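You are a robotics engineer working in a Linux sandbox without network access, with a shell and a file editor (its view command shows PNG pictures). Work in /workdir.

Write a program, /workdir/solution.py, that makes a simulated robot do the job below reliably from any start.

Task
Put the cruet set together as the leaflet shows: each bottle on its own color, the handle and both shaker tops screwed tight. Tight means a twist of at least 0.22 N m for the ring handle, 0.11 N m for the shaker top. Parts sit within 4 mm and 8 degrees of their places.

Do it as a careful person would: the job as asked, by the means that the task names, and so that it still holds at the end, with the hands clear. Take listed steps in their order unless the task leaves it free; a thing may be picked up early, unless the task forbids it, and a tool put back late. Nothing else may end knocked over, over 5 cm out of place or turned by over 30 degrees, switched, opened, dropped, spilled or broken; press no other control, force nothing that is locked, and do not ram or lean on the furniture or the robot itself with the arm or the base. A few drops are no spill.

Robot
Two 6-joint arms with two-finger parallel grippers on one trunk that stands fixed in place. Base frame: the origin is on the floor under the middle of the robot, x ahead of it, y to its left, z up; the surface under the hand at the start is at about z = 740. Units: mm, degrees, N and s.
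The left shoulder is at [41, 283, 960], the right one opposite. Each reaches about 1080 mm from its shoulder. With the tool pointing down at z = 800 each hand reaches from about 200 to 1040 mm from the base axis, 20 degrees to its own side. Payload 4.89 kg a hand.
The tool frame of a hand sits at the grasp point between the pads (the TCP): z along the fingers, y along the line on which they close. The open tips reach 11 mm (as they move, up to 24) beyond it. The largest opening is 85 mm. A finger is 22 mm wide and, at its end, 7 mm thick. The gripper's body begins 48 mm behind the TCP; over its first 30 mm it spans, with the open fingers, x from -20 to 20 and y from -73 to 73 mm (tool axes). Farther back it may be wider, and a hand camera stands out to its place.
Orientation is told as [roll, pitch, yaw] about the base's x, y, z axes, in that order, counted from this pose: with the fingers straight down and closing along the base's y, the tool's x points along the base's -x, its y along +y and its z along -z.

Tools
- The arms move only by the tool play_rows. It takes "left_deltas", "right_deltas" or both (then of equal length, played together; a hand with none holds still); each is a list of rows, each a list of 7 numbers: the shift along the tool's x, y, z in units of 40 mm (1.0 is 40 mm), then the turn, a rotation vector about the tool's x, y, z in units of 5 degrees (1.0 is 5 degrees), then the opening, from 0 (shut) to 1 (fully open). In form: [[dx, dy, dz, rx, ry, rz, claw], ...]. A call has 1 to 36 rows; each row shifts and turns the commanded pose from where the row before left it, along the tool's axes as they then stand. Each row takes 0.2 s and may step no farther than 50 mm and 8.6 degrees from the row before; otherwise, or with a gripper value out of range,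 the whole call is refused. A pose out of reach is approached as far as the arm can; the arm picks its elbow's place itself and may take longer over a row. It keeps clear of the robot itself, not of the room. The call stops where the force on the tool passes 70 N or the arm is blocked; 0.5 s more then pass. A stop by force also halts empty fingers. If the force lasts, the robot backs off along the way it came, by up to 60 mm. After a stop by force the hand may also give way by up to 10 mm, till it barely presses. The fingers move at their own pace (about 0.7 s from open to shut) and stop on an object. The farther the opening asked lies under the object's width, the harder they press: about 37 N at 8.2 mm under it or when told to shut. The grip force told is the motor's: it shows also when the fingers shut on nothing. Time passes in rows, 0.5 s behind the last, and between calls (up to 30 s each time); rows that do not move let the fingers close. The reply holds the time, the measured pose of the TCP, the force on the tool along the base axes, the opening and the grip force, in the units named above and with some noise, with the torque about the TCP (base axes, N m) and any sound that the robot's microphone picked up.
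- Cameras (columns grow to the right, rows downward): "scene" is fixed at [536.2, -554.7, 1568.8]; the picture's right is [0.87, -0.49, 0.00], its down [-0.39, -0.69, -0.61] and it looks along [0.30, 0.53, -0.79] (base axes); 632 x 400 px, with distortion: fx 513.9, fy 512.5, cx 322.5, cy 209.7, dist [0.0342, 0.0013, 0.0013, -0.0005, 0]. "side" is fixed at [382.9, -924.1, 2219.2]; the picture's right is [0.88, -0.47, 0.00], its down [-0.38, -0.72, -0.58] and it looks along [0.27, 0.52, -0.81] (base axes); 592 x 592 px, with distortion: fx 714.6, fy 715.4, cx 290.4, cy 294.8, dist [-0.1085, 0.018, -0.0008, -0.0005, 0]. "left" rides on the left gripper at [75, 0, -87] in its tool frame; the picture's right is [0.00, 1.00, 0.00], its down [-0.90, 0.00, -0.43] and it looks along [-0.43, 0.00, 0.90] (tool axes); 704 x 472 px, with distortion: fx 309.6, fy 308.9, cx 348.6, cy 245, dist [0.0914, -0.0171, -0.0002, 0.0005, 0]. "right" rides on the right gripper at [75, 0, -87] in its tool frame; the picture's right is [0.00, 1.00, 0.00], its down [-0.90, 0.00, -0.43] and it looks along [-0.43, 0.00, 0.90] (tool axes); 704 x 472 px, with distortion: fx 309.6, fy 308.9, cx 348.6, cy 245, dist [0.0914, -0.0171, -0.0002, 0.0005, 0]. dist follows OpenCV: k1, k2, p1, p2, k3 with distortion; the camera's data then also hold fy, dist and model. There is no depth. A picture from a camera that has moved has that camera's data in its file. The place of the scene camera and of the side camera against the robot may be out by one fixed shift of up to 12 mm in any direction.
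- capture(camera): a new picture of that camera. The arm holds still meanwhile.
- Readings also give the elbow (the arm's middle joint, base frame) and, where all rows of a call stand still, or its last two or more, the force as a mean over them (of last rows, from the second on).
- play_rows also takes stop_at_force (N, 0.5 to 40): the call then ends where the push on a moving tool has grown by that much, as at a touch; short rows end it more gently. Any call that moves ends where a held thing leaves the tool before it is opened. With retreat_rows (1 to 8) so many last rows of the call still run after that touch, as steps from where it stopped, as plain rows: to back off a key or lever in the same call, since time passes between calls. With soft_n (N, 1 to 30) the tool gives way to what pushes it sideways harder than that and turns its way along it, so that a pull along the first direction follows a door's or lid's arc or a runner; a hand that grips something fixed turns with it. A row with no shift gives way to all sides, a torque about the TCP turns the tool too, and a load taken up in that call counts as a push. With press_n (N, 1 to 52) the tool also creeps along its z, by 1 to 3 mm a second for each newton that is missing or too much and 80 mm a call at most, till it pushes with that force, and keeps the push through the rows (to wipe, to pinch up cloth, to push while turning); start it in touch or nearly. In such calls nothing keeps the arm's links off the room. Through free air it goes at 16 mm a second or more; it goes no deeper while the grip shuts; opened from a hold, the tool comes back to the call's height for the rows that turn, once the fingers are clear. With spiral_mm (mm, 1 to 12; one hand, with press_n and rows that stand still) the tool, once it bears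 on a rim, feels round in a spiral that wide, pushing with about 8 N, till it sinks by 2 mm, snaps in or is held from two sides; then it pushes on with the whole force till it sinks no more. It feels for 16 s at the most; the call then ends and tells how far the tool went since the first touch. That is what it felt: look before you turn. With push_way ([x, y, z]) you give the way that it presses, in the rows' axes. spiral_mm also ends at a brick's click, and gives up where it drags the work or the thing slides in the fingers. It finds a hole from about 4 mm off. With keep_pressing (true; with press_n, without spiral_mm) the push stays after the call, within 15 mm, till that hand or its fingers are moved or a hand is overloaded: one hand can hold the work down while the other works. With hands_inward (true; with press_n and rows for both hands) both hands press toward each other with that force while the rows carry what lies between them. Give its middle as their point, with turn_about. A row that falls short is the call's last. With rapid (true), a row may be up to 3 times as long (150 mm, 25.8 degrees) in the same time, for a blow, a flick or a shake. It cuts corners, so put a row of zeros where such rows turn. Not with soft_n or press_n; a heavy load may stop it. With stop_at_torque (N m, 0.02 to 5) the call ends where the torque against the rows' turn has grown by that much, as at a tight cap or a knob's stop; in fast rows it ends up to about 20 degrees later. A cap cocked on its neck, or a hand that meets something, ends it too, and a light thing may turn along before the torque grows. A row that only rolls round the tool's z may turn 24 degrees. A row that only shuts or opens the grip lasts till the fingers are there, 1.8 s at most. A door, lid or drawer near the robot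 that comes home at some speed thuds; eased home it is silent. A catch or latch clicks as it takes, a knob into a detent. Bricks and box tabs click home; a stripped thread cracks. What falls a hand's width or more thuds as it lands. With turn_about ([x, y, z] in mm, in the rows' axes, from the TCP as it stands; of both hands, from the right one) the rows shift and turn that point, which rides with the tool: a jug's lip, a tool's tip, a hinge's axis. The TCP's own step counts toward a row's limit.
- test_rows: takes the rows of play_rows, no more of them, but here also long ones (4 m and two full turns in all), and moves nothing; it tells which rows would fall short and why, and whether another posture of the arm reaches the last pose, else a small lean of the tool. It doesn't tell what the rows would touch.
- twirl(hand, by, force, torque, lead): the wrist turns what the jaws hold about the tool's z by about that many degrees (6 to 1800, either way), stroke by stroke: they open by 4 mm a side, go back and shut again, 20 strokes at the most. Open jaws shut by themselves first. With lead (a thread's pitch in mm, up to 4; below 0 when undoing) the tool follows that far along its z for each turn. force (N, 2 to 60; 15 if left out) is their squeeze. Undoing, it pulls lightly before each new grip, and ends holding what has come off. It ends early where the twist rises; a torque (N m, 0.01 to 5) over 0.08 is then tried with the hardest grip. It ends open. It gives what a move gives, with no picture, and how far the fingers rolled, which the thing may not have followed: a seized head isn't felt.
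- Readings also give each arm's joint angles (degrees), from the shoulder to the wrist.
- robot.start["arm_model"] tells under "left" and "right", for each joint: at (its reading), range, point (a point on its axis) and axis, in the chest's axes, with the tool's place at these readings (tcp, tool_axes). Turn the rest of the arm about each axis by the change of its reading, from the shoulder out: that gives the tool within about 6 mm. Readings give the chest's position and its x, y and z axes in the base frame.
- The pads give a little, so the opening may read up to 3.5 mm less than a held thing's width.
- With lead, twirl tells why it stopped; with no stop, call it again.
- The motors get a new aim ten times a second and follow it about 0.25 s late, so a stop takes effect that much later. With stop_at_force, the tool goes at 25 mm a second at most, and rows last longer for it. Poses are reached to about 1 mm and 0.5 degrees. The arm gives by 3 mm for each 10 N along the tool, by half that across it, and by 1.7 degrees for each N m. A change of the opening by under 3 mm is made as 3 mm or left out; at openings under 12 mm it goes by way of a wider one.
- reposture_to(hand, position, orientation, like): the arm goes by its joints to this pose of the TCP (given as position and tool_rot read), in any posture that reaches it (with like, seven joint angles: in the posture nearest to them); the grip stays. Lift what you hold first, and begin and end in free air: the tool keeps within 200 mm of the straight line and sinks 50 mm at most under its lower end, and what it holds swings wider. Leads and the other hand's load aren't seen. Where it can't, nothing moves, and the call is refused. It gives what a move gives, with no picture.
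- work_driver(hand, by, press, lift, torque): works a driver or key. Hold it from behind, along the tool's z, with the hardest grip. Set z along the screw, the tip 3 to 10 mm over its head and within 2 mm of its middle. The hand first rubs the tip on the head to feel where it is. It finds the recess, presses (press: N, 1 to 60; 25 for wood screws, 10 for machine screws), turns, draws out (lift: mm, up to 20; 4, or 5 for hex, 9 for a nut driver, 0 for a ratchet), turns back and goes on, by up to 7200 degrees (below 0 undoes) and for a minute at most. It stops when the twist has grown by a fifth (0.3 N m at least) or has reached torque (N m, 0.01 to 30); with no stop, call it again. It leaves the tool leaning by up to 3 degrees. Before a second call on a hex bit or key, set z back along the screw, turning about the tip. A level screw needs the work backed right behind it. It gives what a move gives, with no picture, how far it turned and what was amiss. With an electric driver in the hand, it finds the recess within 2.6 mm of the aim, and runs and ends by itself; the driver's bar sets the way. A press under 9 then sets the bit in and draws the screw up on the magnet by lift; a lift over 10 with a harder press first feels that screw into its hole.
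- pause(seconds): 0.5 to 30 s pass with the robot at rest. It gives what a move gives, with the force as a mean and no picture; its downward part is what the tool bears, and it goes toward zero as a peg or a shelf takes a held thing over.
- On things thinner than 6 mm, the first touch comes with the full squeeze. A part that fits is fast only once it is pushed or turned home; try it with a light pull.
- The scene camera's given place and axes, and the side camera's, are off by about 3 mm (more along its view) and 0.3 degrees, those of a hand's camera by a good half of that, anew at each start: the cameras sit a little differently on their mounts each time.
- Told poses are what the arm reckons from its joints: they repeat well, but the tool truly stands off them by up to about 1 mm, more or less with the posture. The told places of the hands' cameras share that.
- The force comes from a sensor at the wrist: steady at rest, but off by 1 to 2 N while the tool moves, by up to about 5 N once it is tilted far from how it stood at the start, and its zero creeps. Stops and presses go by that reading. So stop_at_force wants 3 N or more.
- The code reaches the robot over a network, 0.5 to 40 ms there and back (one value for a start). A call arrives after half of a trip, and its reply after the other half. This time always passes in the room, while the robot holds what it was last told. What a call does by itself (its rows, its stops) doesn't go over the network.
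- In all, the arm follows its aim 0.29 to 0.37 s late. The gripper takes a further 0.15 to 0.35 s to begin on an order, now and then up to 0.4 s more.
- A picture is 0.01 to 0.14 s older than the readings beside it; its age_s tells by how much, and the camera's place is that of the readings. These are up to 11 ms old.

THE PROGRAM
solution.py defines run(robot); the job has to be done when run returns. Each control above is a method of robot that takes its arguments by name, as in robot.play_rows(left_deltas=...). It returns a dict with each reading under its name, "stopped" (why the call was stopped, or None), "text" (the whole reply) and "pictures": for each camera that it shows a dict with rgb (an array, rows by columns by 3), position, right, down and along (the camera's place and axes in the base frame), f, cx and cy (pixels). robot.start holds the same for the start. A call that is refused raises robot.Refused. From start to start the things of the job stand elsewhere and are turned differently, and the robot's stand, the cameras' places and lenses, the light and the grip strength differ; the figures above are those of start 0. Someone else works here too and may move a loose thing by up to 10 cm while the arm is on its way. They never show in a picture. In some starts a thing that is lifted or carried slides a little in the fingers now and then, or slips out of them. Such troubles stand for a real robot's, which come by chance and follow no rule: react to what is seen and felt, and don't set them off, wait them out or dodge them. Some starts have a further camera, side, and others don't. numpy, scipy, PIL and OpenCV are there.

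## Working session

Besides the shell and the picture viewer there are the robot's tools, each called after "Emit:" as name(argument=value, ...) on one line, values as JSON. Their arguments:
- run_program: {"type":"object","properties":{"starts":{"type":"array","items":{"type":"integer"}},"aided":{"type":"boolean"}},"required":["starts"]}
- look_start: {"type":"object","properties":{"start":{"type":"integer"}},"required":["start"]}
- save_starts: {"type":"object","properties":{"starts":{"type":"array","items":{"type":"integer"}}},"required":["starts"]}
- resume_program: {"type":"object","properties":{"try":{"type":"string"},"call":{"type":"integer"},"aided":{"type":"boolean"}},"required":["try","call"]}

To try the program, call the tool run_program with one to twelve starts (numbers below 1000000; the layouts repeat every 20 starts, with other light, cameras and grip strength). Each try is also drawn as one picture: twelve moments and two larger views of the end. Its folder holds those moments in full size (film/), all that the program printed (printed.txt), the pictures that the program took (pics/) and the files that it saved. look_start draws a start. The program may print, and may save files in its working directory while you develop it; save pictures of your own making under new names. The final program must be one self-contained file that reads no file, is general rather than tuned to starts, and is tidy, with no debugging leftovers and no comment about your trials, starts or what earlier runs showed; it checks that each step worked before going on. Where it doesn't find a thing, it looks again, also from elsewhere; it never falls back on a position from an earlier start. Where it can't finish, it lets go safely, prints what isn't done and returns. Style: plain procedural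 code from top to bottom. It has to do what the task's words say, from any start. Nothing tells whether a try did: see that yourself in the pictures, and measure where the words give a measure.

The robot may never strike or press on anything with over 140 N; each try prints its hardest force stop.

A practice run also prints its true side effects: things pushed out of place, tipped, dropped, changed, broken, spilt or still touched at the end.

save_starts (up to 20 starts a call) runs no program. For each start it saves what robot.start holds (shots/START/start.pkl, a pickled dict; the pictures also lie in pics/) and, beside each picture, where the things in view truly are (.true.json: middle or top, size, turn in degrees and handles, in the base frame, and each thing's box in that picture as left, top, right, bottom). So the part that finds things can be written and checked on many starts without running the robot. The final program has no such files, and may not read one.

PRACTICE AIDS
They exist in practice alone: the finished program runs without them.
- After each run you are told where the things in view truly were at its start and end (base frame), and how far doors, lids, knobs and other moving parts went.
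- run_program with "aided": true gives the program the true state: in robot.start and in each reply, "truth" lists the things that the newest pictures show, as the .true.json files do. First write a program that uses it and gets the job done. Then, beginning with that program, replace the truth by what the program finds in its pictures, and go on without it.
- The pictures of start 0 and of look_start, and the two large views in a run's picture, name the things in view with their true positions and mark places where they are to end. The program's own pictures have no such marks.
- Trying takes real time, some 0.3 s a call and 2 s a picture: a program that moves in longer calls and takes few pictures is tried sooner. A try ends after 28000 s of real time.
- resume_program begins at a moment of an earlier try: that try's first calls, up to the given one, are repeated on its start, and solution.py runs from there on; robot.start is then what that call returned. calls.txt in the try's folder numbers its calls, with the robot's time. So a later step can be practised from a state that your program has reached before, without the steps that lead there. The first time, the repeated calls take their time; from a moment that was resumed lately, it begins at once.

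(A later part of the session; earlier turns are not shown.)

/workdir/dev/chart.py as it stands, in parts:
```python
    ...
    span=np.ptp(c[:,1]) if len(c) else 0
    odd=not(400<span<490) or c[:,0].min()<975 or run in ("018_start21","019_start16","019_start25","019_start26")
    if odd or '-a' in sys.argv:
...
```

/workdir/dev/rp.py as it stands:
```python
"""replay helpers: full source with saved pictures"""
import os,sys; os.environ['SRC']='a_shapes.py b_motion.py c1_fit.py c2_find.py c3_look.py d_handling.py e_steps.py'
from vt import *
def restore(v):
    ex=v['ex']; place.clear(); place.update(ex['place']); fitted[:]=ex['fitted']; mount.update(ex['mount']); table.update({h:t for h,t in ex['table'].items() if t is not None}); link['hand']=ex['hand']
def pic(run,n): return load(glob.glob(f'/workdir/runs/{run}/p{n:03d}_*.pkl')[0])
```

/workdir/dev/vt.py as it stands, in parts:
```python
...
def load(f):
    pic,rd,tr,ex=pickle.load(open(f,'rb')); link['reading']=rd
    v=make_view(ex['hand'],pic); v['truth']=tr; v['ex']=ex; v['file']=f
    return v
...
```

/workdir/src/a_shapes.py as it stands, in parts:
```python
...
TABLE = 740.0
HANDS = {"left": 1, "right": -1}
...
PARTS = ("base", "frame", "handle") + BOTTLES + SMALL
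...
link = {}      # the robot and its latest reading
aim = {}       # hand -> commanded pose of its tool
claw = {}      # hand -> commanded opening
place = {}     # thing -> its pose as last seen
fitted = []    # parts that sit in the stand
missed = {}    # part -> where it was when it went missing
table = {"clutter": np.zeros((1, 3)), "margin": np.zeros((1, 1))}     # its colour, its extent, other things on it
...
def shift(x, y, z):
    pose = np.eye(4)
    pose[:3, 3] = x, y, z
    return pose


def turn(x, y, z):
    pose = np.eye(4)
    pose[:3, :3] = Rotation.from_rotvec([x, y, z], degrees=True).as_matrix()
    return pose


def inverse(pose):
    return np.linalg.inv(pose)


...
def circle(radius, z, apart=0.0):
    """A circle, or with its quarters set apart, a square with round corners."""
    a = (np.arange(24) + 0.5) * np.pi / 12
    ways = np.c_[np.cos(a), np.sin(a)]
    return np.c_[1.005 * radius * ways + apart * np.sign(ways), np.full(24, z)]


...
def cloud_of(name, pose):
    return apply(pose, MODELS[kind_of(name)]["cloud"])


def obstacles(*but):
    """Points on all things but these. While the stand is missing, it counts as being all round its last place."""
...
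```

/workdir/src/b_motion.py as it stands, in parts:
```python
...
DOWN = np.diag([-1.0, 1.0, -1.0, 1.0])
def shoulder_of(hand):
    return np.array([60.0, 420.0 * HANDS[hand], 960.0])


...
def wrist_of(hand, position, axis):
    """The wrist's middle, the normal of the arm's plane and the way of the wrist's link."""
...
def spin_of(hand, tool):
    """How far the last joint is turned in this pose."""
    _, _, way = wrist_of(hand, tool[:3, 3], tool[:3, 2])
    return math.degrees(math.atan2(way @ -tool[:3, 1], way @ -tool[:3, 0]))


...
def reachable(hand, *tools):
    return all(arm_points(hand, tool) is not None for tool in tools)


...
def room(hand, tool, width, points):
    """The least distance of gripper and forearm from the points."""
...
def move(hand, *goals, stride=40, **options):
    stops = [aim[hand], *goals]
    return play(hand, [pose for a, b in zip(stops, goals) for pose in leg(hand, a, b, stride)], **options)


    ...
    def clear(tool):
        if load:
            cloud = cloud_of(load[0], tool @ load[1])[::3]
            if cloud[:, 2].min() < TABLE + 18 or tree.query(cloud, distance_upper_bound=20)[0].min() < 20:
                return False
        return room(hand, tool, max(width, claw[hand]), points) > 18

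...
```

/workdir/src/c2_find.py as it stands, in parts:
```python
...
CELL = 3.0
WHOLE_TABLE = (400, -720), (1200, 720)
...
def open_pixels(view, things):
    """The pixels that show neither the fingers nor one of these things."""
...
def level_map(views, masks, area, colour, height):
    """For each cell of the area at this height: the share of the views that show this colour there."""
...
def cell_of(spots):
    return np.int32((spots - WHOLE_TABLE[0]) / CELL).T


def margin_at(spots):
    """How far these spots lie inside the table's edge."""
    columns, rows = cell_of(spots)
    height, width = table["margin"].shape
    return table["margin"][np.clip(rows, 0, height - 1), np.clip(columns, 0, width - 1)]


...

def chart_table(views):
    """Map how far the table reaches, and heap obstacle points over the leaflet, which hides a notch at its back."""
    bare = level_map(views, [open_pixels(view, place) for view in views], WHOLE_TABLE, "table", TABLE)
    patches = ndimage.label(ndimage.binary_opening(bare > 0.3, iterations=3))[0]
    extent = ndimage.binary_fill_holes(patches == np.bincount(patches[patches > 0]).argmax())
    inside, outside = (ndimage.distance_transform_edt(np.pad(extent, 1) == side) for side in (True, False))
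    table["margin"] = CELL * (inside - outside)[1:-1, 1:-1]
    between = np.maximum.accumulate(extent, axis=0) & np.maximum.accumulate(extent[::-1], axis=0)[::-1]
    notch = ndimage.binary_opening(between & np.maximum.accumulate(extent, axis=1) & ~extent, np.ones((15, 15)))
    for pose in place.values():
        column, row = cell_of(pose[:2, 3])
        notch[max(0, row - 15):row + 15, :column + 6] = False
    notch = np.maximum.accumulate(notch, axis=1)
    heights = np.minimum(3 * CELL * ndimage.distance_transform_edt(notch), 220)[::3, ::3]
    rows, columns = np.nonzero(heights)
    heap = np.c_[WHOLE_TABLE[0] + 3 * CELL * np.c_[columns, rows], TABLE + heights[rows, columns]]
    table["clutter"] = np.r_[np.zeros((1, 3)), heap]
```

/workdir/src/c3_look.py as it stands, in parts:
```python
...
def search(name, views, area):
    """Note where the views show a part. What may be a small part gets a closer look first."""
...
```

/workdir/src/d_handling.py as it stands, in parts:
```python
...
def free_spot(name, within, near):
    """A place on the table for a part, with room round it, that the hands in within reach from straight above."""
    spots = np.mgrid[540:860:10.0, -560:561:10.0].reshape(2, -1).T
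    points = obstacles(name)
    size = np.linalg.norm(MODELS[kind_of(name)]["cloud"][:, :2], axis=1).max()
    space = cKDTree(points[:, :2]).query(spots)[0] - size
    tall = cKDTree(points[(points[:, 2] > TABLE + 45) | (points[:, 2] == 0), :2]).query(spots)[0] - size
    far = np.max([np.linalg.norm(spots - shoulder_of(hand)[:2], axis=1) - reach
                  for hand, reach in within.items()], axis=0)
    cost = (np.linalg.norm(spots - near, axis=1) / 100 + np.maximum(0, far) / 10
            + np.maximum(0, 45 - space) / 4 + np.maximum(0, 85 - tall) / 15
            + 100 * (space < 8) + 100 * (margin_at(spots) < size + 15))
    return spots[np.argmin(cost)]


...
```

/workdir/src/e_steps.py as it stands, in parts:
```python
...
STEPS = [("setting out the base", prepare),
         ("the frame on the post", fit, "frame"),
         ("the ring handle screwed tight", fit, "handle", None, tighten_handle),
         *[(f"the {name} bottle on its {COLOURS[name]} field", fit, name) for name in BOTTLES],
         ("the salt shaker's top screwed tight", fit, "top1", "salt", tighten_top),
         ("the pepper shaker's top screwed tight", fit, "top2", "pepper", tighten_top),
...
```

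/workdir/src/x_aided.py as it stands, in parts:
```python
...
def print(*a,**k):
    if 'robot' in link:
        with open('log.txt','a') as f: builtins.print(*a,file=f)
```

View /workdir/m1.png

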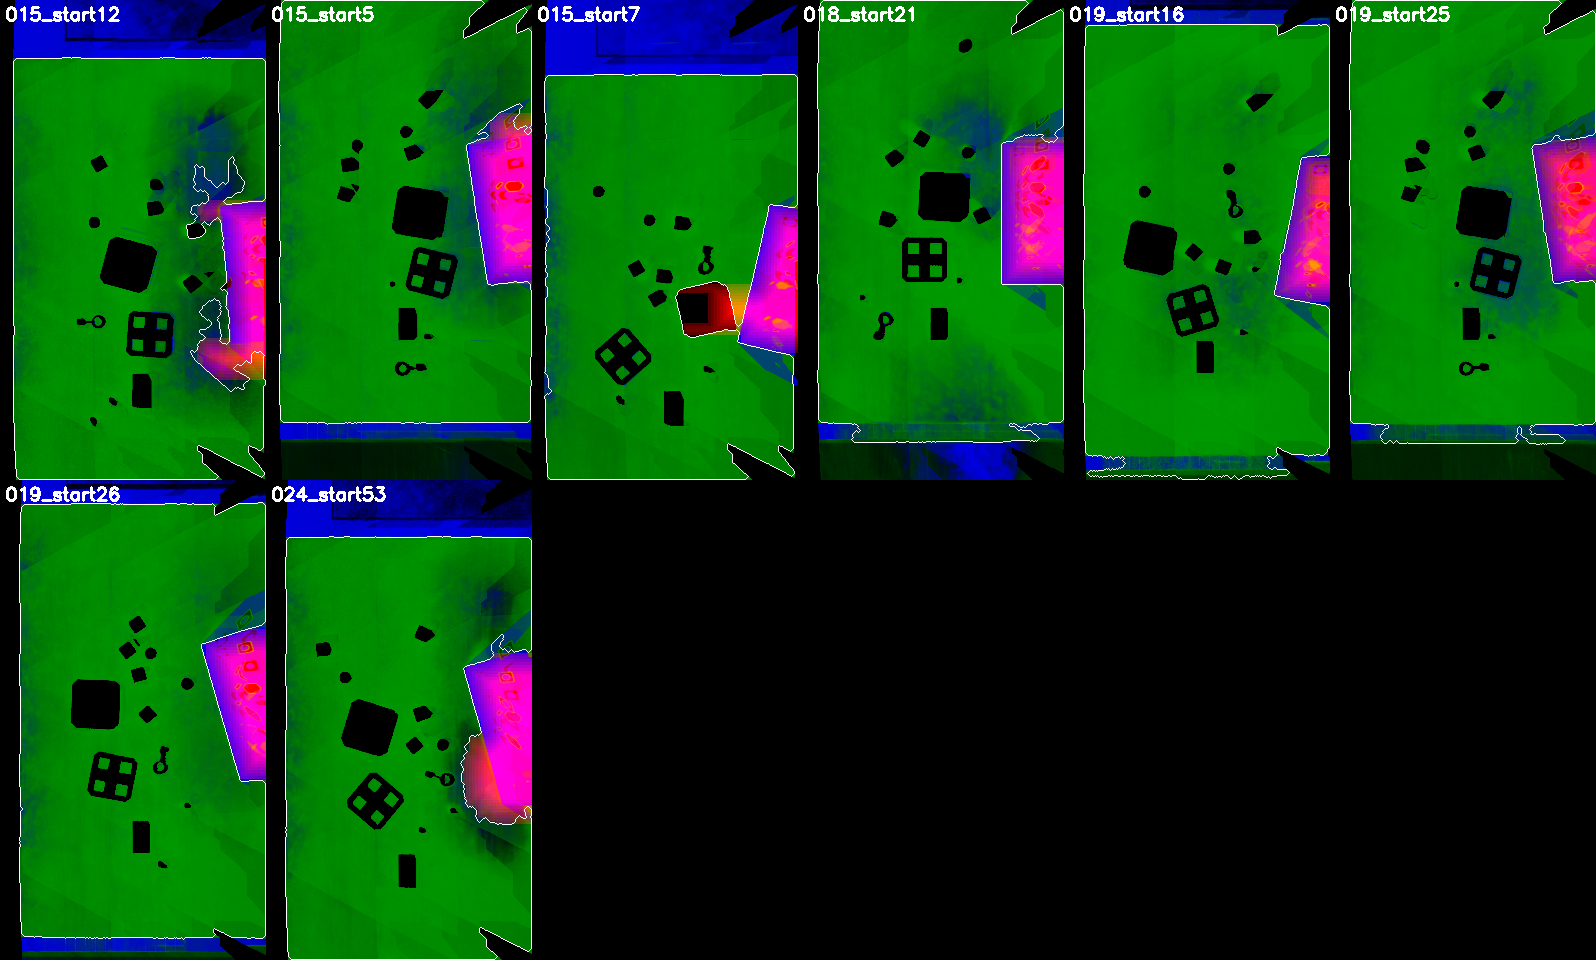

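```bash
cd /workdir; export OMP_NUM_THREADS=1; python3 - <<'E'
s=open('src/c2_find.py').read()
a=s.index('def chart_table(')
s=s[:a]+'''def chart_table(views):
    """Map how far the table reaches, and heap obstacle points over the leaflet, which hides a notch at its back."""
    bare = level_map(views, [open_pixels(view, place) for view in views], WHOLE_TABLE, "table", TABLE)
    for name, pose in place.items():
        footprint = cv2.convexHull(np.ascontiguousarray(cell_of(cloud_of(name, pose)[:, :2]).T))
        cv2.drawContours(bare, [footprint], 0, 1.0, thickness=12)
    patches = ndimage.label(ndimage.binary_opening(bare > 0.2, iterations=3))[0]
    extent = ndimage.binary_fill_holes(patches == np.bincount(patches[patches > 0]).argmax())
    extent = ndimage.binary_opening(extent, np.ones((25, 25)))
    inside, outside = (ndimage.distance_transform_edt(np.pad(extent, 1) == side) for side in (True, False))
    table["margin"] = CELL * (inside - outside)[1:-1, 1:-1]
    between = np.maximum.accumulate(extent, axis=0) & np.maximum.accumulate(extent[::-1], axis=0)[::-1]
    notch = ndimage.binary_opening(between & np.maximum.accumulate(extent, axis=1) & ~extent, np.ones((15, 15)))
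    heights = np.minimum(3 * CELL * ndimage.distance_transform_edt(notch), 220)[::3, ::3]
    rows, columns = np.nonzero(heights)
    heap = np.c_[WHOLE_TABLE[0] + 3 * CELL * np.c_[columns, rows], TABLE + heights[rows, columns]]
    table["clutter"] = np.r_[np.zeros((1, 3)), heap]
'''
open('src/c2_find.py','w').write(s)
E
cd dev; sed -i 's/"019_start26")/"019_start26","015_start12","015_start7","024_start53","015_start5")/' chart.py; python3 chart.py 015,016,017,018,019,020,024
```

```text
015_start12 695 513.0 1021.0
015_start5 898 450.0 1012.0
015_start7 656 432.0 1030.0
018_start21 983 414.0 1012.0
019_start16 651 423.0 1048.0
019_start25 815 414.0 1021.0
019_start26 747 450.0 1021.0
024_start53 836 477.0 1012.0
```

View /workdir/m1.png

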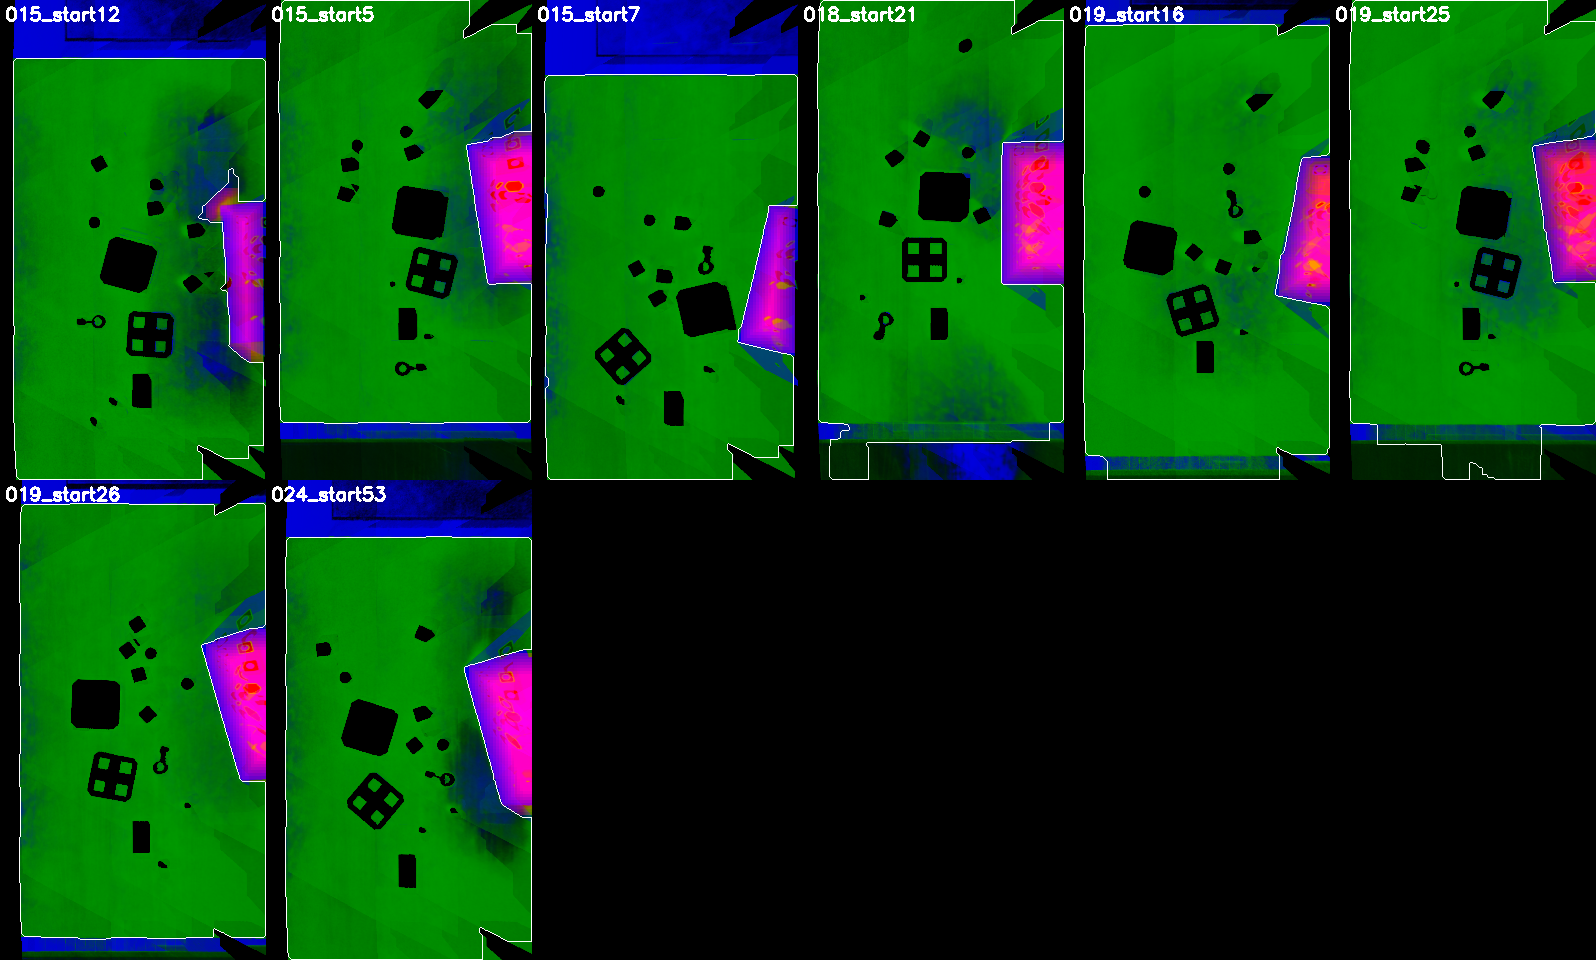

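```bash
cd /workdir; export OMP_NUM_THREADS=1; sed -i 's/np.mgrid\[540:860:10.0, -560:561:10.0\]/np.mgrid[540:860:10.0, -480:481:10.0]/' src/d_handling.py; cd dev; python3 lay.py >/dev/null; cat > t1.py <<'E'
from rp import *
L=pickle.load(open('/tmp/L.pkl','rb'))
for k in (7,12,5,13):
    c=L[k][2][1:]; y=np.median(c[:,1]); row=c[abs(c[:,1]-y)<5]; row=row[row[:,1]==row[0,1]]; print(k,y,row[0,0],row[-1,0],(row[:,2]-740).round().astype(int).tolist())
E
python3 t1.py
```

```text
7 153.0 1057.0 1192.0 [18, 45, 72, 97, 122, 148, 175, 201, 220, 220, 220, 220, 220, 220, 220, 220]
12 90.0 1075.0 1192.0 [18, 45, 72, 99, 126, 153, 180, 207, 220, 220, 220, 220, 220, 220]
5 -108.0 1039.0 1192.0 [18, 45, 72, 99, 126, 153, 179, 205, 220, 220, 220, 220, 220, 220, 220, 220, 220, 220]
13 0.0 1039.0 1192.0 [9, 32, 57, 83, 109, 136, 162, 188, 214, 220, 220, 220, 220, 220, 220, 220, 220, 220]
```

```bash
cd /workdir/dev; export OMP_NUM_THREADS=1; cat > mc.py <<'E'
"""planning-level trial on random layouts: no robot, no pictures"""
import sys,pickle,time
exec(compile(''.join(open('/workdir/src/'+f).read() for f in 'a_shapes.py b_motion.py c1_fit.py c2_find.py c3_look.py d_handling.py e_steps.py'.split()),'src','exec'))
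L=pickle.load(open('/tmp/L.pkl','rb')); S={}
def measured(hand): return aim[hand].copy()
def reading(hand,what): return S['w'][hand]
def play(hand,poses,**o):
    if claw[hand]>0: S['w'][hand]=claw[hand]
    else: S['w'][hand]=S['g']['width']-.8 if S.get('g') and S['g']['hand']==hand else 0
    name=S.get('name'); pts=obstacles(name) if name!='base' or not fitted else obstacles()
    for p in poses:
        if not reachable(hand,p): S['ev'].append(f"unreach:{name}:{sys._getframe(2).f_code.co_name}")
        r=room(hand,p,S['w'][hand],pts)
        if r<1 and not(name and 'stopper' in name and claw[hand]==0): S['ev'].append(f"hit:{name}:{sys._getframe(2).f_code.co_name}")
        aim[hand]=p
    return False
def survey(): pass
def calibrate(h): return True
def snap(h): return None
def look_at(h,n): return True
def look_in_hand(v,g): pass
def look_at_stand(v,b=None): return True
def sits(h,n,on): return True
def find(n): return True
def lose(n,spot):
    if S.pop('push',0): place[n]=place[n].copy(); place[n][:2,3]=spot[:2]
def touch_down(g,goal,above,force): move(g['hand'],goal@g['hold']); return 0
def screw(g,stroke,*a):
    if stroke<45: S['ev'].append(f'stroke{stroke}')
    return True
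def press_stopper(g,on): return True
_pu=pick_up
def pick_up(g):
    S['g']=g; S['name']=g['name']; S['picks']+=1; return _pu(g)
_pc=push_clear
def push_clear(n):
    S['g']=None; S['name']=n; S['push']=1; S['ev'].append('push:'+n); return _pc(n)
def layout(rng):
    k=rng.integers(20); P,margin,clutter=L[k]; table['margin'],table['clutter']=margin,clutter.copy()
    place.clear(); fitted.clear(); missed.clear(); yc=np.median(clutter[1:,1])
    if 'holder' in P and rng.random()<.7: place['holder']=P['holder']
    for n in PARTS:
        while True:
            j=rng.integers(20); T=L[j][0][n].copy(); T[:2,3]+=rng.normal(size=2)*40+[0,yc-np.median(L[j][2][1:,1])]
            c=shift(*cloud_of(n,T).mean(0)); T=c@turn(0,0,rng.uniform(0,360))@inverse(c)@T; C=cloud_of(n,T)
            if not(565<c[0,3]<1030) or margin_at(C[:,:2]).min()<25: continue
            if cKDTree(obstacles()[:,:2]).query(C[:,:2])[0].min()>GAP: place[n]=T; break
    return k
GAP=20
if __name__=='__main__':
  for seed in range(int(sys.argv[1]),int(sys.argv[2])):
    rng=np.random.default_rng(seed); k=layout(rng); t=time.time(); P0=dict(place)
    S.clear(); S.update(w=dict.fromkeys(HANDS,85.),ev=[],picks=0); link['hand']='left'
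    for h in HANDS: aim[h],claw[h]=shift(420,520*HANDS[h],1020)@DOWN,85.
    done=0; b0=place['base'].copy()
    for st in STEPS:
        f=st[1]; a=[press_stopper if getattr(x,'__name__','')=='press_stopper' else x for x in st[2:]]
        if not f(*a): break
        done+=1
    ev=sorted(set(S['ev']))
    print(seed,'OK' if done==len(STEPS) else 'FAIL '+st[0]+str(np.round(place[st[2]][:2,3]) if len(st)>2 else ''),'picks',S['picks'],'base',np.round(place['base'][:2,3]),*ev,f'{time.time()-t:.0f}s',flush=True)
E
(timeout 560 python3 mc.py 0 60 > /tmp/mc0.txt 2>&1 &) ; timeout 560 python3 mc.py 100 160 > /tmp/mc1.txt 2>&1; cat /tmp/mc0.txt /tmp/mc1.txt | grep -vP '^\d+ OK picks \d+ base \[[^]]*\] \d+s$' | cut -c1-200; cat /tmp/mc?.txt | wc -l; cat /tmp/mc?.txt | awk '{print $4}' | sort | uniq -c
```

```text
29 FAIL the ring handle screwed tight[1009.  118.] picks 2 base [690.  20.] push:handle 19s
100
      2 11
     13 12
     21 13
     16 14
     13 15
      1 16
      1 d=10
      3 d=11
      1 d=13
      1 d=14
      1 d=15
      1 d=16
      1 d=17
      1 d=18
      2 d=19
      1 d=2
      2 d=22
      1 d=23
      3 d=24
      2 d=25
      2 d=3
      3 d=4
      2 d=6
      3 d=7
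      1 d=8
      1 d=9
      1 ring
```

```bash
ls -la /tmp/mc?.txt; wc -l /tmp/mc0.txt /tmp/mc1.txt; head -5 /tmp/mc0.txt; cat /tmp/mc0.txt /tmp/mc1.txt | grep -vP '^\d+ OK picks \d+ base \[[^]]*\] \d+s$' | cut -c1-200; pgrep -af mc.py
```

```text
-rw-r--r-- 1 agent agent 1284 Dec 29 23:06 /tmp/mc0.txt
-rw-r--r-- 1 agent agent 1229 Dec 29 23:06 /tmp/mc1.txt
-rw-r--r-- 1 agent agent 1349 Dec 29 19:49 /tmp/mc2.txt
  34 /tmp/mc0.txt
  33 /tmp/mc1.txt
  67 total
0 OK picks 13 base [570. 160.] 20s
1 OK picks 12 base [580. 140.] 9s
2 OK picks 13 base [ 570. -110.] 15s
3 OK picks 15 base [ 570. -200.] 16s
4 OK picks 14 base [ 570. -120.] 18s
29 FAIL the ring handle screwed tight[1009.  118.] picks 2 base [690.  20.] push:handle 19s
```

```bash
cd /workdir/dev; export OMP_NUM_THREADS=1; rm /tmp/mc2.txt; nohup python3 mc.py 200 330 > /tmp/mcA.txt 2>&1 &
cd /workdir/dev; export OMP_NUM_THREADS=1; cat > mcv.py <<'E'
import sys; seed=int(sys.argv[1]); sys.argv=['']; __name__='x'
exec(open('mc.py').read())
rng=np.random.default_rng(seed); k=layout(rng)
S.clear(); S.update(w=dict.fromkeys(HANDS,85.),ev=[],picks=0); link['hand']='left'
for h in HANDS: aim[h],claw[h]=shift(420,520*HANDS[h],1020)@DOWN,85.
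for st in STEPS:
    if not st[1](*st[2:]): break
print(st[0],S['ev'])
im=np.full((700,900,3),255,np.uint8); c=place[st[2]][:2,3]
def px(P): return np.int32(np.c_[450-2*(P[:,1]-c[1]),300-2*(P[:,0]-c[0])])
for q,z in zip(px(table['clutter']),table['clutter'][:,2]): cv2.circle(im,tuple(map(int,q)),3,(0,int(max(0,z-740)),255),-1)
for n,T in place.items():
    for q in px(cloud_of(n,T)): cv2.circle(im,tuple(map(int,q)),1,(255,0,0) if n==st[2] else (90,90,90),-1)
    cv2.putText(im,n,tuple(map(int,px(T[None,:2,3])[0])),0,.5,(0,140,0),2)
cv2.imwrite('/workdir/m1.png',im); pickle.dump((dict(place),list(fitted),dict(table)),open(f'/tmp/fail{seed}.pkl','wb'))
E
python3 mcv.py 29
```

```text
the ring handle screwed tight ['push:handle']
```

View /workdir/m1.png

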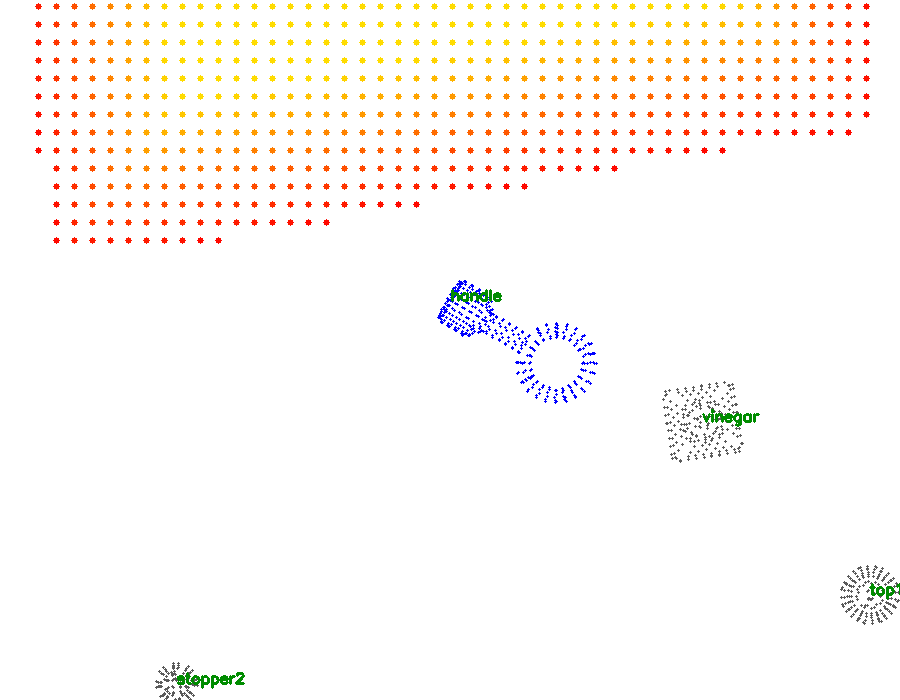

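```bash
cd /workdir/dev; export OMP_NUM_THREADS=1; nohup python3 mc.py 400 530 > /tmp/mcB.txt 2>&1 &
sleep 570; cat /tmp/mc[AB].txt | wc -l
```

```text
80
```

```bash
sleep 575; cat /tmp/mc[AB].txt | wc -l
```

```text
160
```

```bash
sleep 570; cat /tmp/mc[AB].txt | wc -l;  cat /tmp/mc[AB].txt | grep -vP '^\d+ OK picks \d+ base \[[^]]*\] \d+s$' | cut -c1-200
```

```text
228
200 OK picks 13 base [ 580. -140.] push:handle 25s
214 OK picks 13 base [580. 270.] unreach:handle:travel 14s
223 FAIL the salt shaker's top screwed tight[ 770. -480.] picks 22 base [796. -11.] 27s
233 FAIL the vinegar cruet's stopper[770. 480.] picks 26 base [790.   0.] 21s
270 OK picks 13 base [ 570. -110.] unreach:handle:travel 10s
443 OK picks 13 base [570. -50.] unreach:handle:travel 9s
466 FAIL the ring handle screwed tight[760. 250.] picks 16 base [830.   0.] 3s
478 OK picks 14 base [ 600. -110.] unreach:handle:travel 20s
497 OK picks 14 base [570.  30.] unreach:handle:travel 16s
```

```bash
cd /workdir; export OMP_NUM_THREADS=1; cat /tmp/mc[AB].txt | wc -l; cat /tmp/mc[AB].txt | grep -vP '^\d+ OK picks \d+ base \[[^]]*\] \d+s$' | cut -c1-200; pkill -f mc.py; python3 - <<'E'
def sub(path, old, new):
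    s=open(path).read(); assert s.count(old)==1,(path,old,s.count(old)); open(path,'w').write(s.replace(old,new))
sub('src/d_handling.py','''    far = np.max([np.linalg.norm(spots - shoulder_of(hand)[:2], axis=1) - reach
                  for hand, reach in within.items()], axis=0)
    cost = (np.linalg.norm(spots - near, axis=1) / 100 + np.maximum(0, far) / 10
            + np.maximum(0, 45 - space) / 4 + np.maximum(0, 85 - tall) / 15
            + 100 * (space < 8) + 100 * (margin_at(spots) < size + 15))
''','''    away = {hand: np.linalg.norm(spots - shoulder_of(hand)[:2], axis=1) for hand in HANDS}
    far = np.max([away[hand] - reach for hand, reach in within.items()], axis=0)
    barred = (space < 8) | (margin_at(spots) < size + 15) | (np.minimum(*away.values()) > 780)
    cost = (np.linalg.norm(spots - near, axis=1) / 100 + np.maximum(0, far) / 10
            + np.maximum(0, 45 - space) / 4 + np.maximum(0, 85 - tall) / 15 + 100 * barred)
''')
sub('dev/mc.py','''        if not reachable(hand,p): S['ev'].append(f"unreach:{name}:{sys._getframe(2).f_code.co_name}")''','''        if not reachable(hand,p):
            w,nrm,way=wrist_of(hand,p[:3,3],p[:3,2]); ln=np.linalg.norm(w-100*way+HANDS[hand]*134*nrm-shoulder_of(hand))
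            S['ev'].append(f"unreach:{name}:{sys._getframe(2).f_code.co_name}:len{ln:.0f}:spin{spin_of(hand,p):.0f}:other{np.linalg.norm(w-shoulder_of(hand)*[1,-1,1]):.0f}")''')
sub('dev/mc.py','''  for seed in range(int(sys.argv[1]),int(sys.argv[2])):''','''  for seed in eval(sys.argv[1]):''')
E
cd dev; (python3 mc.py 214,223,233,270 > /tmp/mcC.txt 2>&1 &); python3 mc.py 443,466,478,497; sleep 20; cat /tmp/mcC.txt
```

```text
260
200 OK picks 13 base [ 580. -140.] push:handle 25s
214 OK picks 13 base [580. 270.] unreach:handle:travel 14s
223 FAIL the salt shaker's top screwed tight[ 770. -480.] picks 22 base [796. -11.] 27s
233 FAIL the vinegar cruet's stopper[770. 480.] picks 26 base [790.   0.] 21s
270 OK picks 13 base [ 570. -110.] unreach:handle:travel 10s
443 OK picks 13 base [570. -50.] unreach:handle:travel 9s
466 FAIL the ring handle screwed tight[760. 250.] picks 16 base [830.   0.] 3s
478 OK picks 14 base [ 600. -110.] unreach:handle:travel 20s
497 OK picks 14 base [570.  30.] unreach:handle:travel 16s
443 OK picks 13 base [570. -50.] unreach:handle:travel:len251:spin43:other890 unreach:handle:travel:len251:spin45:other914 unreach:handle:travel:len252:spin47:other939 unreach:handle:travel:len254:spin42:other865 unreach:handle:travel:len256:spin49:other964 unreach:handle:travel:len259:spin40:other841 12s
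466 OK picks 13 base [ 770. -120.] 9s
478 OK picks 14 base [ 600. -110.] unreach:handle:travel:len259:spin-57:other831 unreach:handle:travel:len259:spin-57:other833 20s
497 OK picks 14 base [570.  30.] unreach:handle:travel:len803:spin1:other1407 14s
214 OK picks 13 base [580. 270.] unreach:handle:travel:len804:spin-41:other1042 14s
223 OK picks 15 base [780. 120.] 22s
233 OK picks 14 base [570. 220.] 15s
270 OK picks 13 base [ 570. -110.] unreach:handle:travel:len260:spin-32:other1020 11s
```

```bash
cd /workdir/dev; cat > slips.py <<'E'
import glob,re,sys,numpy as np
n=0
for f in sorted(sum((glob.glob(f'/workdir/runs/{p}_*/log.txt') for p in sys.argv[1:]),[])):
    base=None; pick=None; n+=1; lines=open(f).read().split('\n')
    for i,l in enumerate(lines):
        m=re.search(r"locate base (\[.*?\])",l) or re.search(r"put_down \('base', True, (\[.*?\])",l)
        if m: base=np.array(eval(m[1]))
        m=re.search(r"^(\d+) pick_up \('(\w+)', '\w+', True",l)
        if m: pick=(int(m[1]),m[2])
        m=re.search(r"^(\d+) +!!.*left the tool.*\] (\[.*?\])",l)
        if m and base is not None:
            p=np.array(eval(m[2])); nx=[x for x in lines[i+1:i+6] if 'lose' in x or 'insert' in x]
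            print(f.split('/')[-2],nx[0].split("'")[1] if nx else '?','dt',int(m[1])-pick[0] if pick else None,'from base',round(np.linalg.norm((p-base)[:2])),'z',round(p[2]-740))
print(n,'runs')
E
python3 slips.py 013 014 015 016 017 018 019 020 024
```

```text
018_start21 pepper dt 1 from base 133 z 184
019_start13 handle dt 1 from base 215 z 63
019_start13 vinegar dt 1 from base 219 z 197
019_start14 pepper dt 1 from base 201 z 218
019_start17 top1 dt 3 from base 118 z 200
019_start25 handle dt 2 from base 213 z 155
019_start26 top2 dt 2 from base 169 z 160
019_start26 stopper1 dt 4 from base 224 z 156
019_start39 handle dt 1 from base 138 z 130
020_start29 frame dt 10 from base 127 z 55
020_start35 stopper1 dt 3 from base 206 z 143
020_start35 stopper1 dt 66 from base 215 z 50
020_start41 top2 dt 2 from base 211 z 200
020_start42 handle dt 1 from base 413 z 64
024_start28 frame dt 84 from base 483 z 53
024_start28 salt dt 37 from base 517 z 92
024_start42 top2 dt 1 from base 173 z 97
54 runs
```

```bash
cd /workdir; ls; ls src dev bak; cat dev/build.sh; wc -l src/*.py; cat src/e_steps.py
```

```text
bak
dev
m1.png
pics
runs
shots
solution.py
src
start0
bak:
solution_023.py
src_018
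src_021
src_023

dev:
build.sh
chart.py
dims.json
dims.py
dt.py
explore1.py
explore10.py
explore2.py
explore3.py
explore4.py
explore5.py
explore6.py
explore7.py
explore8.py
explore9.py
inh.py
ins.py
lay.py
lib0.py
lib1.py
lint.py
lying.py
m1.png
m2.png
mc.py
mcv.py
mont.py
plantest.py
reach_an.py
rp.py
slips.py
t1.py
t2.py
t3.py
viz.py
vt.py

src:
a_shapes.py
b_motion.py
c1_fit.py
c2_find.py
c3_look.py
d_handling.py
e_steps.py
x_aided.py
x_dev.py
x_drop.py
x_reach.py
x_short.py
#!/bin/sh
cd /workdir/src
cat a_shapes.py b_motion.py c1_fit.py c2_find.py c3_look.py d_handling.py e_steps.py "$@" > ../solution.py
python3 -c "exec(open('/workdir/solution.py').read())" && wc -l ../solution.py
  207 src/a_shapes.py
  216 src/b_motion.py
  155 src/c1_fit.py
  194 src/c2_find.py
  158 src/c3_look.py
  248 src/d_handling.py
  247 src/e_steps.py
   86 src/x_aided.py
   89 src/x_dev.py
   27 src/x_drop.py
   26 src/x_reach.py
   13 src/x_short.py
 1666 total


# ---------------------------------------------------------------- putting a part in its seat

# kind: height over the seat for looking, height just over the rim, height under which it has gone in,
# the push that ends the way down, and the step by which it feels about for the opening
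ENTRIES = {"frame": (48, 40, 2.5, 6, 0.7), "handle": (40, 19, 8, 4, 0.8),
           **dict.fromkeys(BOTTLES, (66, 48, 2.2, 7, 1.2)),
           "top": (55, 18, 8, 4, 1.2), "stopper": (55, 20, 12.3, 4, 0.7)}
HANDLE_TWIST, TOP_TWIST = 0.22, 0.11


def seat_of(name, on):
    """Where a part belongs; on names the bottle that a top or stopper goes on."""
    seat = place["base"].copy()
    if on:
        seat[:3, 3] = apply(place[on], np.array([0, 0, HEIGHTS[on] - (CORK if "stopper" in name else 12)]))
    elif name in BOTTLES:
        frame = place["frame"] @ shift(0, 0, -FRAME_SEAT)
        frame = min((frame @ turn(0, 0, yaw) for yaw in SQUARE_ON), key=lambda pose: angle(pose, seat))
        seat = blend(link["hand"], seat, frame, 0.5) @ shift(*POCKETS[name], POCKET_FLOOR)
    else:
        seat = seat @ shift(0, 0, FRAME_SEAT if name == "frame" else HANDLE_SEAT)
    return seat


def plan_fitting(name, on):
    """A grasp that takes a standing part straight to its seat, or None."""
    if lean(place[name]) > 30:
        return None
    seat, kind = seat_of(name, on), kind_of(name)
    x, y, _ = apply(inverse(seat), place["base"][:3, 3])
    yaws = SQUARE_ON if name in BOTTLES + ("frame",) else np.add(ANY_WAY, math.degrees(math.atan2(y, x)))
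    return plan_grasp(name, [seat @ turn(0, 0, yaw) for yaw in yaws],
                      square=kind in ("handle", "top", "stopper"), sweep=20 if kind == "top" else 0)


def take_aim(grasp, on):
    """From over the seat, see both the part in the fingers and the seat. False if the stand isn't there."""
    view, before = snap(grasp["hand"]), seat_of(grasp["name"], on)
    look_in_hand(view, grasp)
    if not look_at_stand(view, on):
        lose("base", place["base"][:3, 3])
        return False
    grasp["goal"] = seat_of(grasp["name"], on) @ inverse(before) @ grasp["goal"]
    return True


def insert(grasp, on):
    """Lower the part into its seat. While it lands too high, lift it, look again and try a little aside."""
    hand = grasp["hand"]
    look, rim, entered, force, step = ENTRIES[kind_of(grasp["name"])]
    twists = (2, -2) if grasp["name"] in BOTTLES + ("frame",) else ()
    rounds = [[(0, 0, 0)], [(0, 0, 0)] + [(0, 0, yaw) for yaw in twists]]
    rounds += [[(r * step * math.cos(a), r * step * math.sin(a), 0) for a in np.arange(6 * r) * np.pi / (3 * r)]
               for r in (1, 2)]
    if not carry(grasp, look):
        return False
    for offsets in rounds:
        if not take_aim(grasp, on):
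            return False
        for x, y, yaw in offsets:
            goal = grasp["goal"] @ shift(x, y, 0) @ turn(0, 0, yaw)
            height = touch_down(grasp, goal, rim, force)
            if not holding(grasp):
                return False
            if height < entered:
                grasp["goal"] = goal
                return True
            rise(hand, rim - height, stride=8)
        rise(hand, look - rim, stride=15)
    return False


def twist_of(hand):
    """The twist that the tool exerts, clockwise from above."""
    play(hand, [aim[hand]] * 2)
    return -float(measured(hand)[:3, 2] @ reading(hand, "torque"))


def roll(hand, degrees, pitch=0.0, **options):
    """Turn the tool about its own axis, clockwise from above, and follow a thread's pitch."""
    count = math.ceil(abs(degrees) / (6 if options else 20))
    step = turn(0, 0, degrees / count) @ shift(0, 0, pitch * degrees / count / 360)
    return play(hand, [aim[hand] @ np.linalg.matrix_power(step, i + 1) for i in range(count)], **options)


def centre_grip(grasp, opening):
    """If the part has slid in the fingers, grip it anew with the tool upright on the thread's axis."""
    hand = grasp["hand"]
    tool = tool_pose(hand, np.r_[grasp["goal"][:2, 3], aim[hand][2, 3]], DOWN[:3, 2], spin_of(hand, aim[hand]))
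    if gap(tool, aim[hand]) > 1 or angle(tool, aim[hand]) > 1:
        jaws(hand, opening)
        settle(hand, tool)
        jaws(hand, 0)


def screw(grasp, stroke, last, opening, pitch, needed):
    """Screw the held part down in strokes that end at the wrist angle last. True once it bears the needed twist.

    It runs down quickly till the twist rises, and is then tightened in small steps with a margin."""
    hand, strokes, twists = grasp["hand"], math.ceil(360 * (7 / pitch + 1) / stroke), []
    idle = twist_of(hand)
    while strokes and holding(grasp):
        left = spin_of(hand, aim[hand]) - last
        if left < 2.5:
            jaws(hand, opening)
            roll(hand, -stroke)
            jaws(hand, 0)
            strokes -= 1
        elif not twists:
            twists = [0.0] if roll(hand, left, pitch, stop_at_torque=0.08) else []
        else:
            roll(hand, 2.5)
            twists.append(twist_of(hand) - idle)
            if twists[-1] > 1.3 * needed + 0.1 or (len(twists) > 28 and np.median(twists) > 1.3 * needed):
                return True
            if len(twists) > 6 and max(twists[-6:]) < 0.09:
                twists = []
    return False


def tighten_handle(grasp, on):
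    centre_grip(grasp, 60)
    return screw(grasp, 180, -90, 60, 1, HANDLE_TWIST)


def tighten_top(grasp, on):
    """Screw a top tight, in strokes as long as the things round it allow."""
    hand, opening = grasp["hand"], grasp["width"] + 8
    centre_grip(grasp, opening)
    points, tool, free = obstacles(grasp["name"], on), shift(0, 0, -4) @ aim[hand], []
    for way in (1, -1):
        rolled = [tool @ turn(0, 0, way * degrees) for degrees in range(15, 46, 3)]
        clear = [reachable(hand, pose) and room(hand, pose, opening, points) > 3.5 for pose in rolled]
        free.append(12 + 3 * np.cumprod(clear).sum())
    return screw(grasp, sum(free), spin_of(hand, tool) - free[0], opening, 2, TOP_TWIST)


def press_stopper(grasp, on):
    """Start the stopper in the neck, then press it home with the shut finger tips."""
    hand, tool = grasp["hand"], grasp["goal"] @ grasp["hold"]
    move(hand, shift(0, 0, -6) @ tool, stride=2, stop_at_force=14)
    jaws(hand, grasp["width"] + 8)
    dome = tool.copy()
    dome[:3, 3] = apply(grasp["goal"], np.array([0, 0, 41 + tip_reach(0)]))
    move(hand, shift(0, 0, 18) @ dome, stride=15)
    jaws(hand, 0)
    move(hand, shift(0, 0, -20) @ dome, stride=2, stop_at_force=38)
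    if measured(hand)[2, 3] > dome[2, 3] + 1.5:
        play(hand, [aim[hand]] * 10, press_n=50)
    height = measured(hand)[2, 3] - dome[2, 3]
    rise(hand, 20)
    return abs(height) < 3


def sits(hand, name, on):
    """See whether a part that was let go is in its seat; if it doesn't show, look again with the wrist turned."""
    for _ in range(2):
        view = snap(hand)
        if look_at_stand(view, on):
            pose, share = refine([view], name, place[name], [0.8, 0.8, 1, 0.7, 0.7, 2])
            if share > SEEN[name] and gap(pose, seat_of(name, on)) < 4 and lean(pose) < 8:
                place[name] = shift(*(pose - place[name])[:2, 3], 0) @ place[name] if on else pose
                return True
        spin = spin_of(hand, aim[hand])
        tool = tool_pose(hand, aim[hand][:3, 3], DOWN[:3, 2], spin - 90 * np.sign(spin))
        travel(hand, raised(hand, tool, TABLE + 200))
    return False


def fit(name, on=None, fasten=None):
    """Take a part, put it in its seat and fasten it; begin again wherever it is moved, dropped or won't go in."""
    for _ in range(14):
        if not (find("base") and find(name)):
            return False
        grasp = plan_fitting(name, on)
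        if not grasp and not set_out(name):
            return False
        if grasp and pick_up(grasp):
            hand = grasp["hand"]
            if not insert(grasp, on):
                aim_at_table(grasp)
                if put_down(grasp):
                    lose(name, place[name][:3, 3])
                continue
            fast = fasten(grasp, on) if fasten else True
            yaw = turn_of(inverse(grasp["goal"]) @ measured(hand) @ inverse(grasp["hold"]))[2]
            place[name] = grasp["goal"] @ turn(0, 0, yaw)
            fitted.append(name)
            let_go(hand, grasp["width"] + 8)
            if sits(hand, name, on):
                return fast
            fitted.remove(name)
            lose(name, place[name][:3, 3])
    return False


# ---------------------------------------------------------------- the leaflet's steps

def set_base():
    """Have the base where both hands reach it from straight above, with room round it."""
    spot = free_spot("base", dict.fromkeys(HANDS, 770), place["base"][:2, 3])
    if np.linalg.norm(spot - place["base"][:2, 3]) < 25:
        return True
    grasp = plan_grasp("base", [shift(*spot, TABLE) @ turn(0, 0, yaw) for yaw in ANY_WAY])
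    return grasp is None or (pick_up(grasp) and put_down(grasp))


def prepare():
    survey()
    return any(find("base") and set_base() and all(map(calibrate, HANDS)) for _ in range(5))


STEPS = [("setting out the base", prepare),
         ("the frame on the post", fit, "frame"),
         ("the ring handle screwed tight", fit, "handle", None, tighten_handle),
         *[(f"the {name} bottle on its {COLOURS[name]} field", fit, name) for name in BOTTLES],
         ("the salt shaker's top screwed tight", fit, "top1", "salt", tighten_top),
         ("the pepper shaker's top screwed tight", fit, "top2", "pepper", tighten_top),
         ("the oil cruet's stopper", fit, "stopper1", "oil", press_stopper),
         ("the vinegar cruet's stopper", fit, "stopper2", "vinegar", press_stopper)]


def clear_away(hand):
    """Lower what the hand still holds till it rests, let go of it and park the hand."""
    aim[hand] = measured(hand)
    width = reading(hand, "gripper_width")
    if claw[hand] == 0 and width > 3:
        rise(hand, TABLE - aim[hand][2, 3], stride=10, stop_at_force=5)
        let_go(hand, width + 10)
    park(hand)


def run(robot):
    link.update(robot=robot, reading=robot.start, hand="left")
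    for hand in HANDS:
        aim[hand], claw[hand] = measured(hand), 85.0
    undone = list(STEPS)
    try:
        while undone and undone[0][1](*undone[0][2:]):
            del undone[0]
    except robot.Refused as refusal:
        print("The robot refused a call:", refusal)
    for hand in HANDS:
        clear_away(hand)
    print("Not done: " + "; ".join(step[0] for step in undone) if undone else "The cruet set is together.")
```

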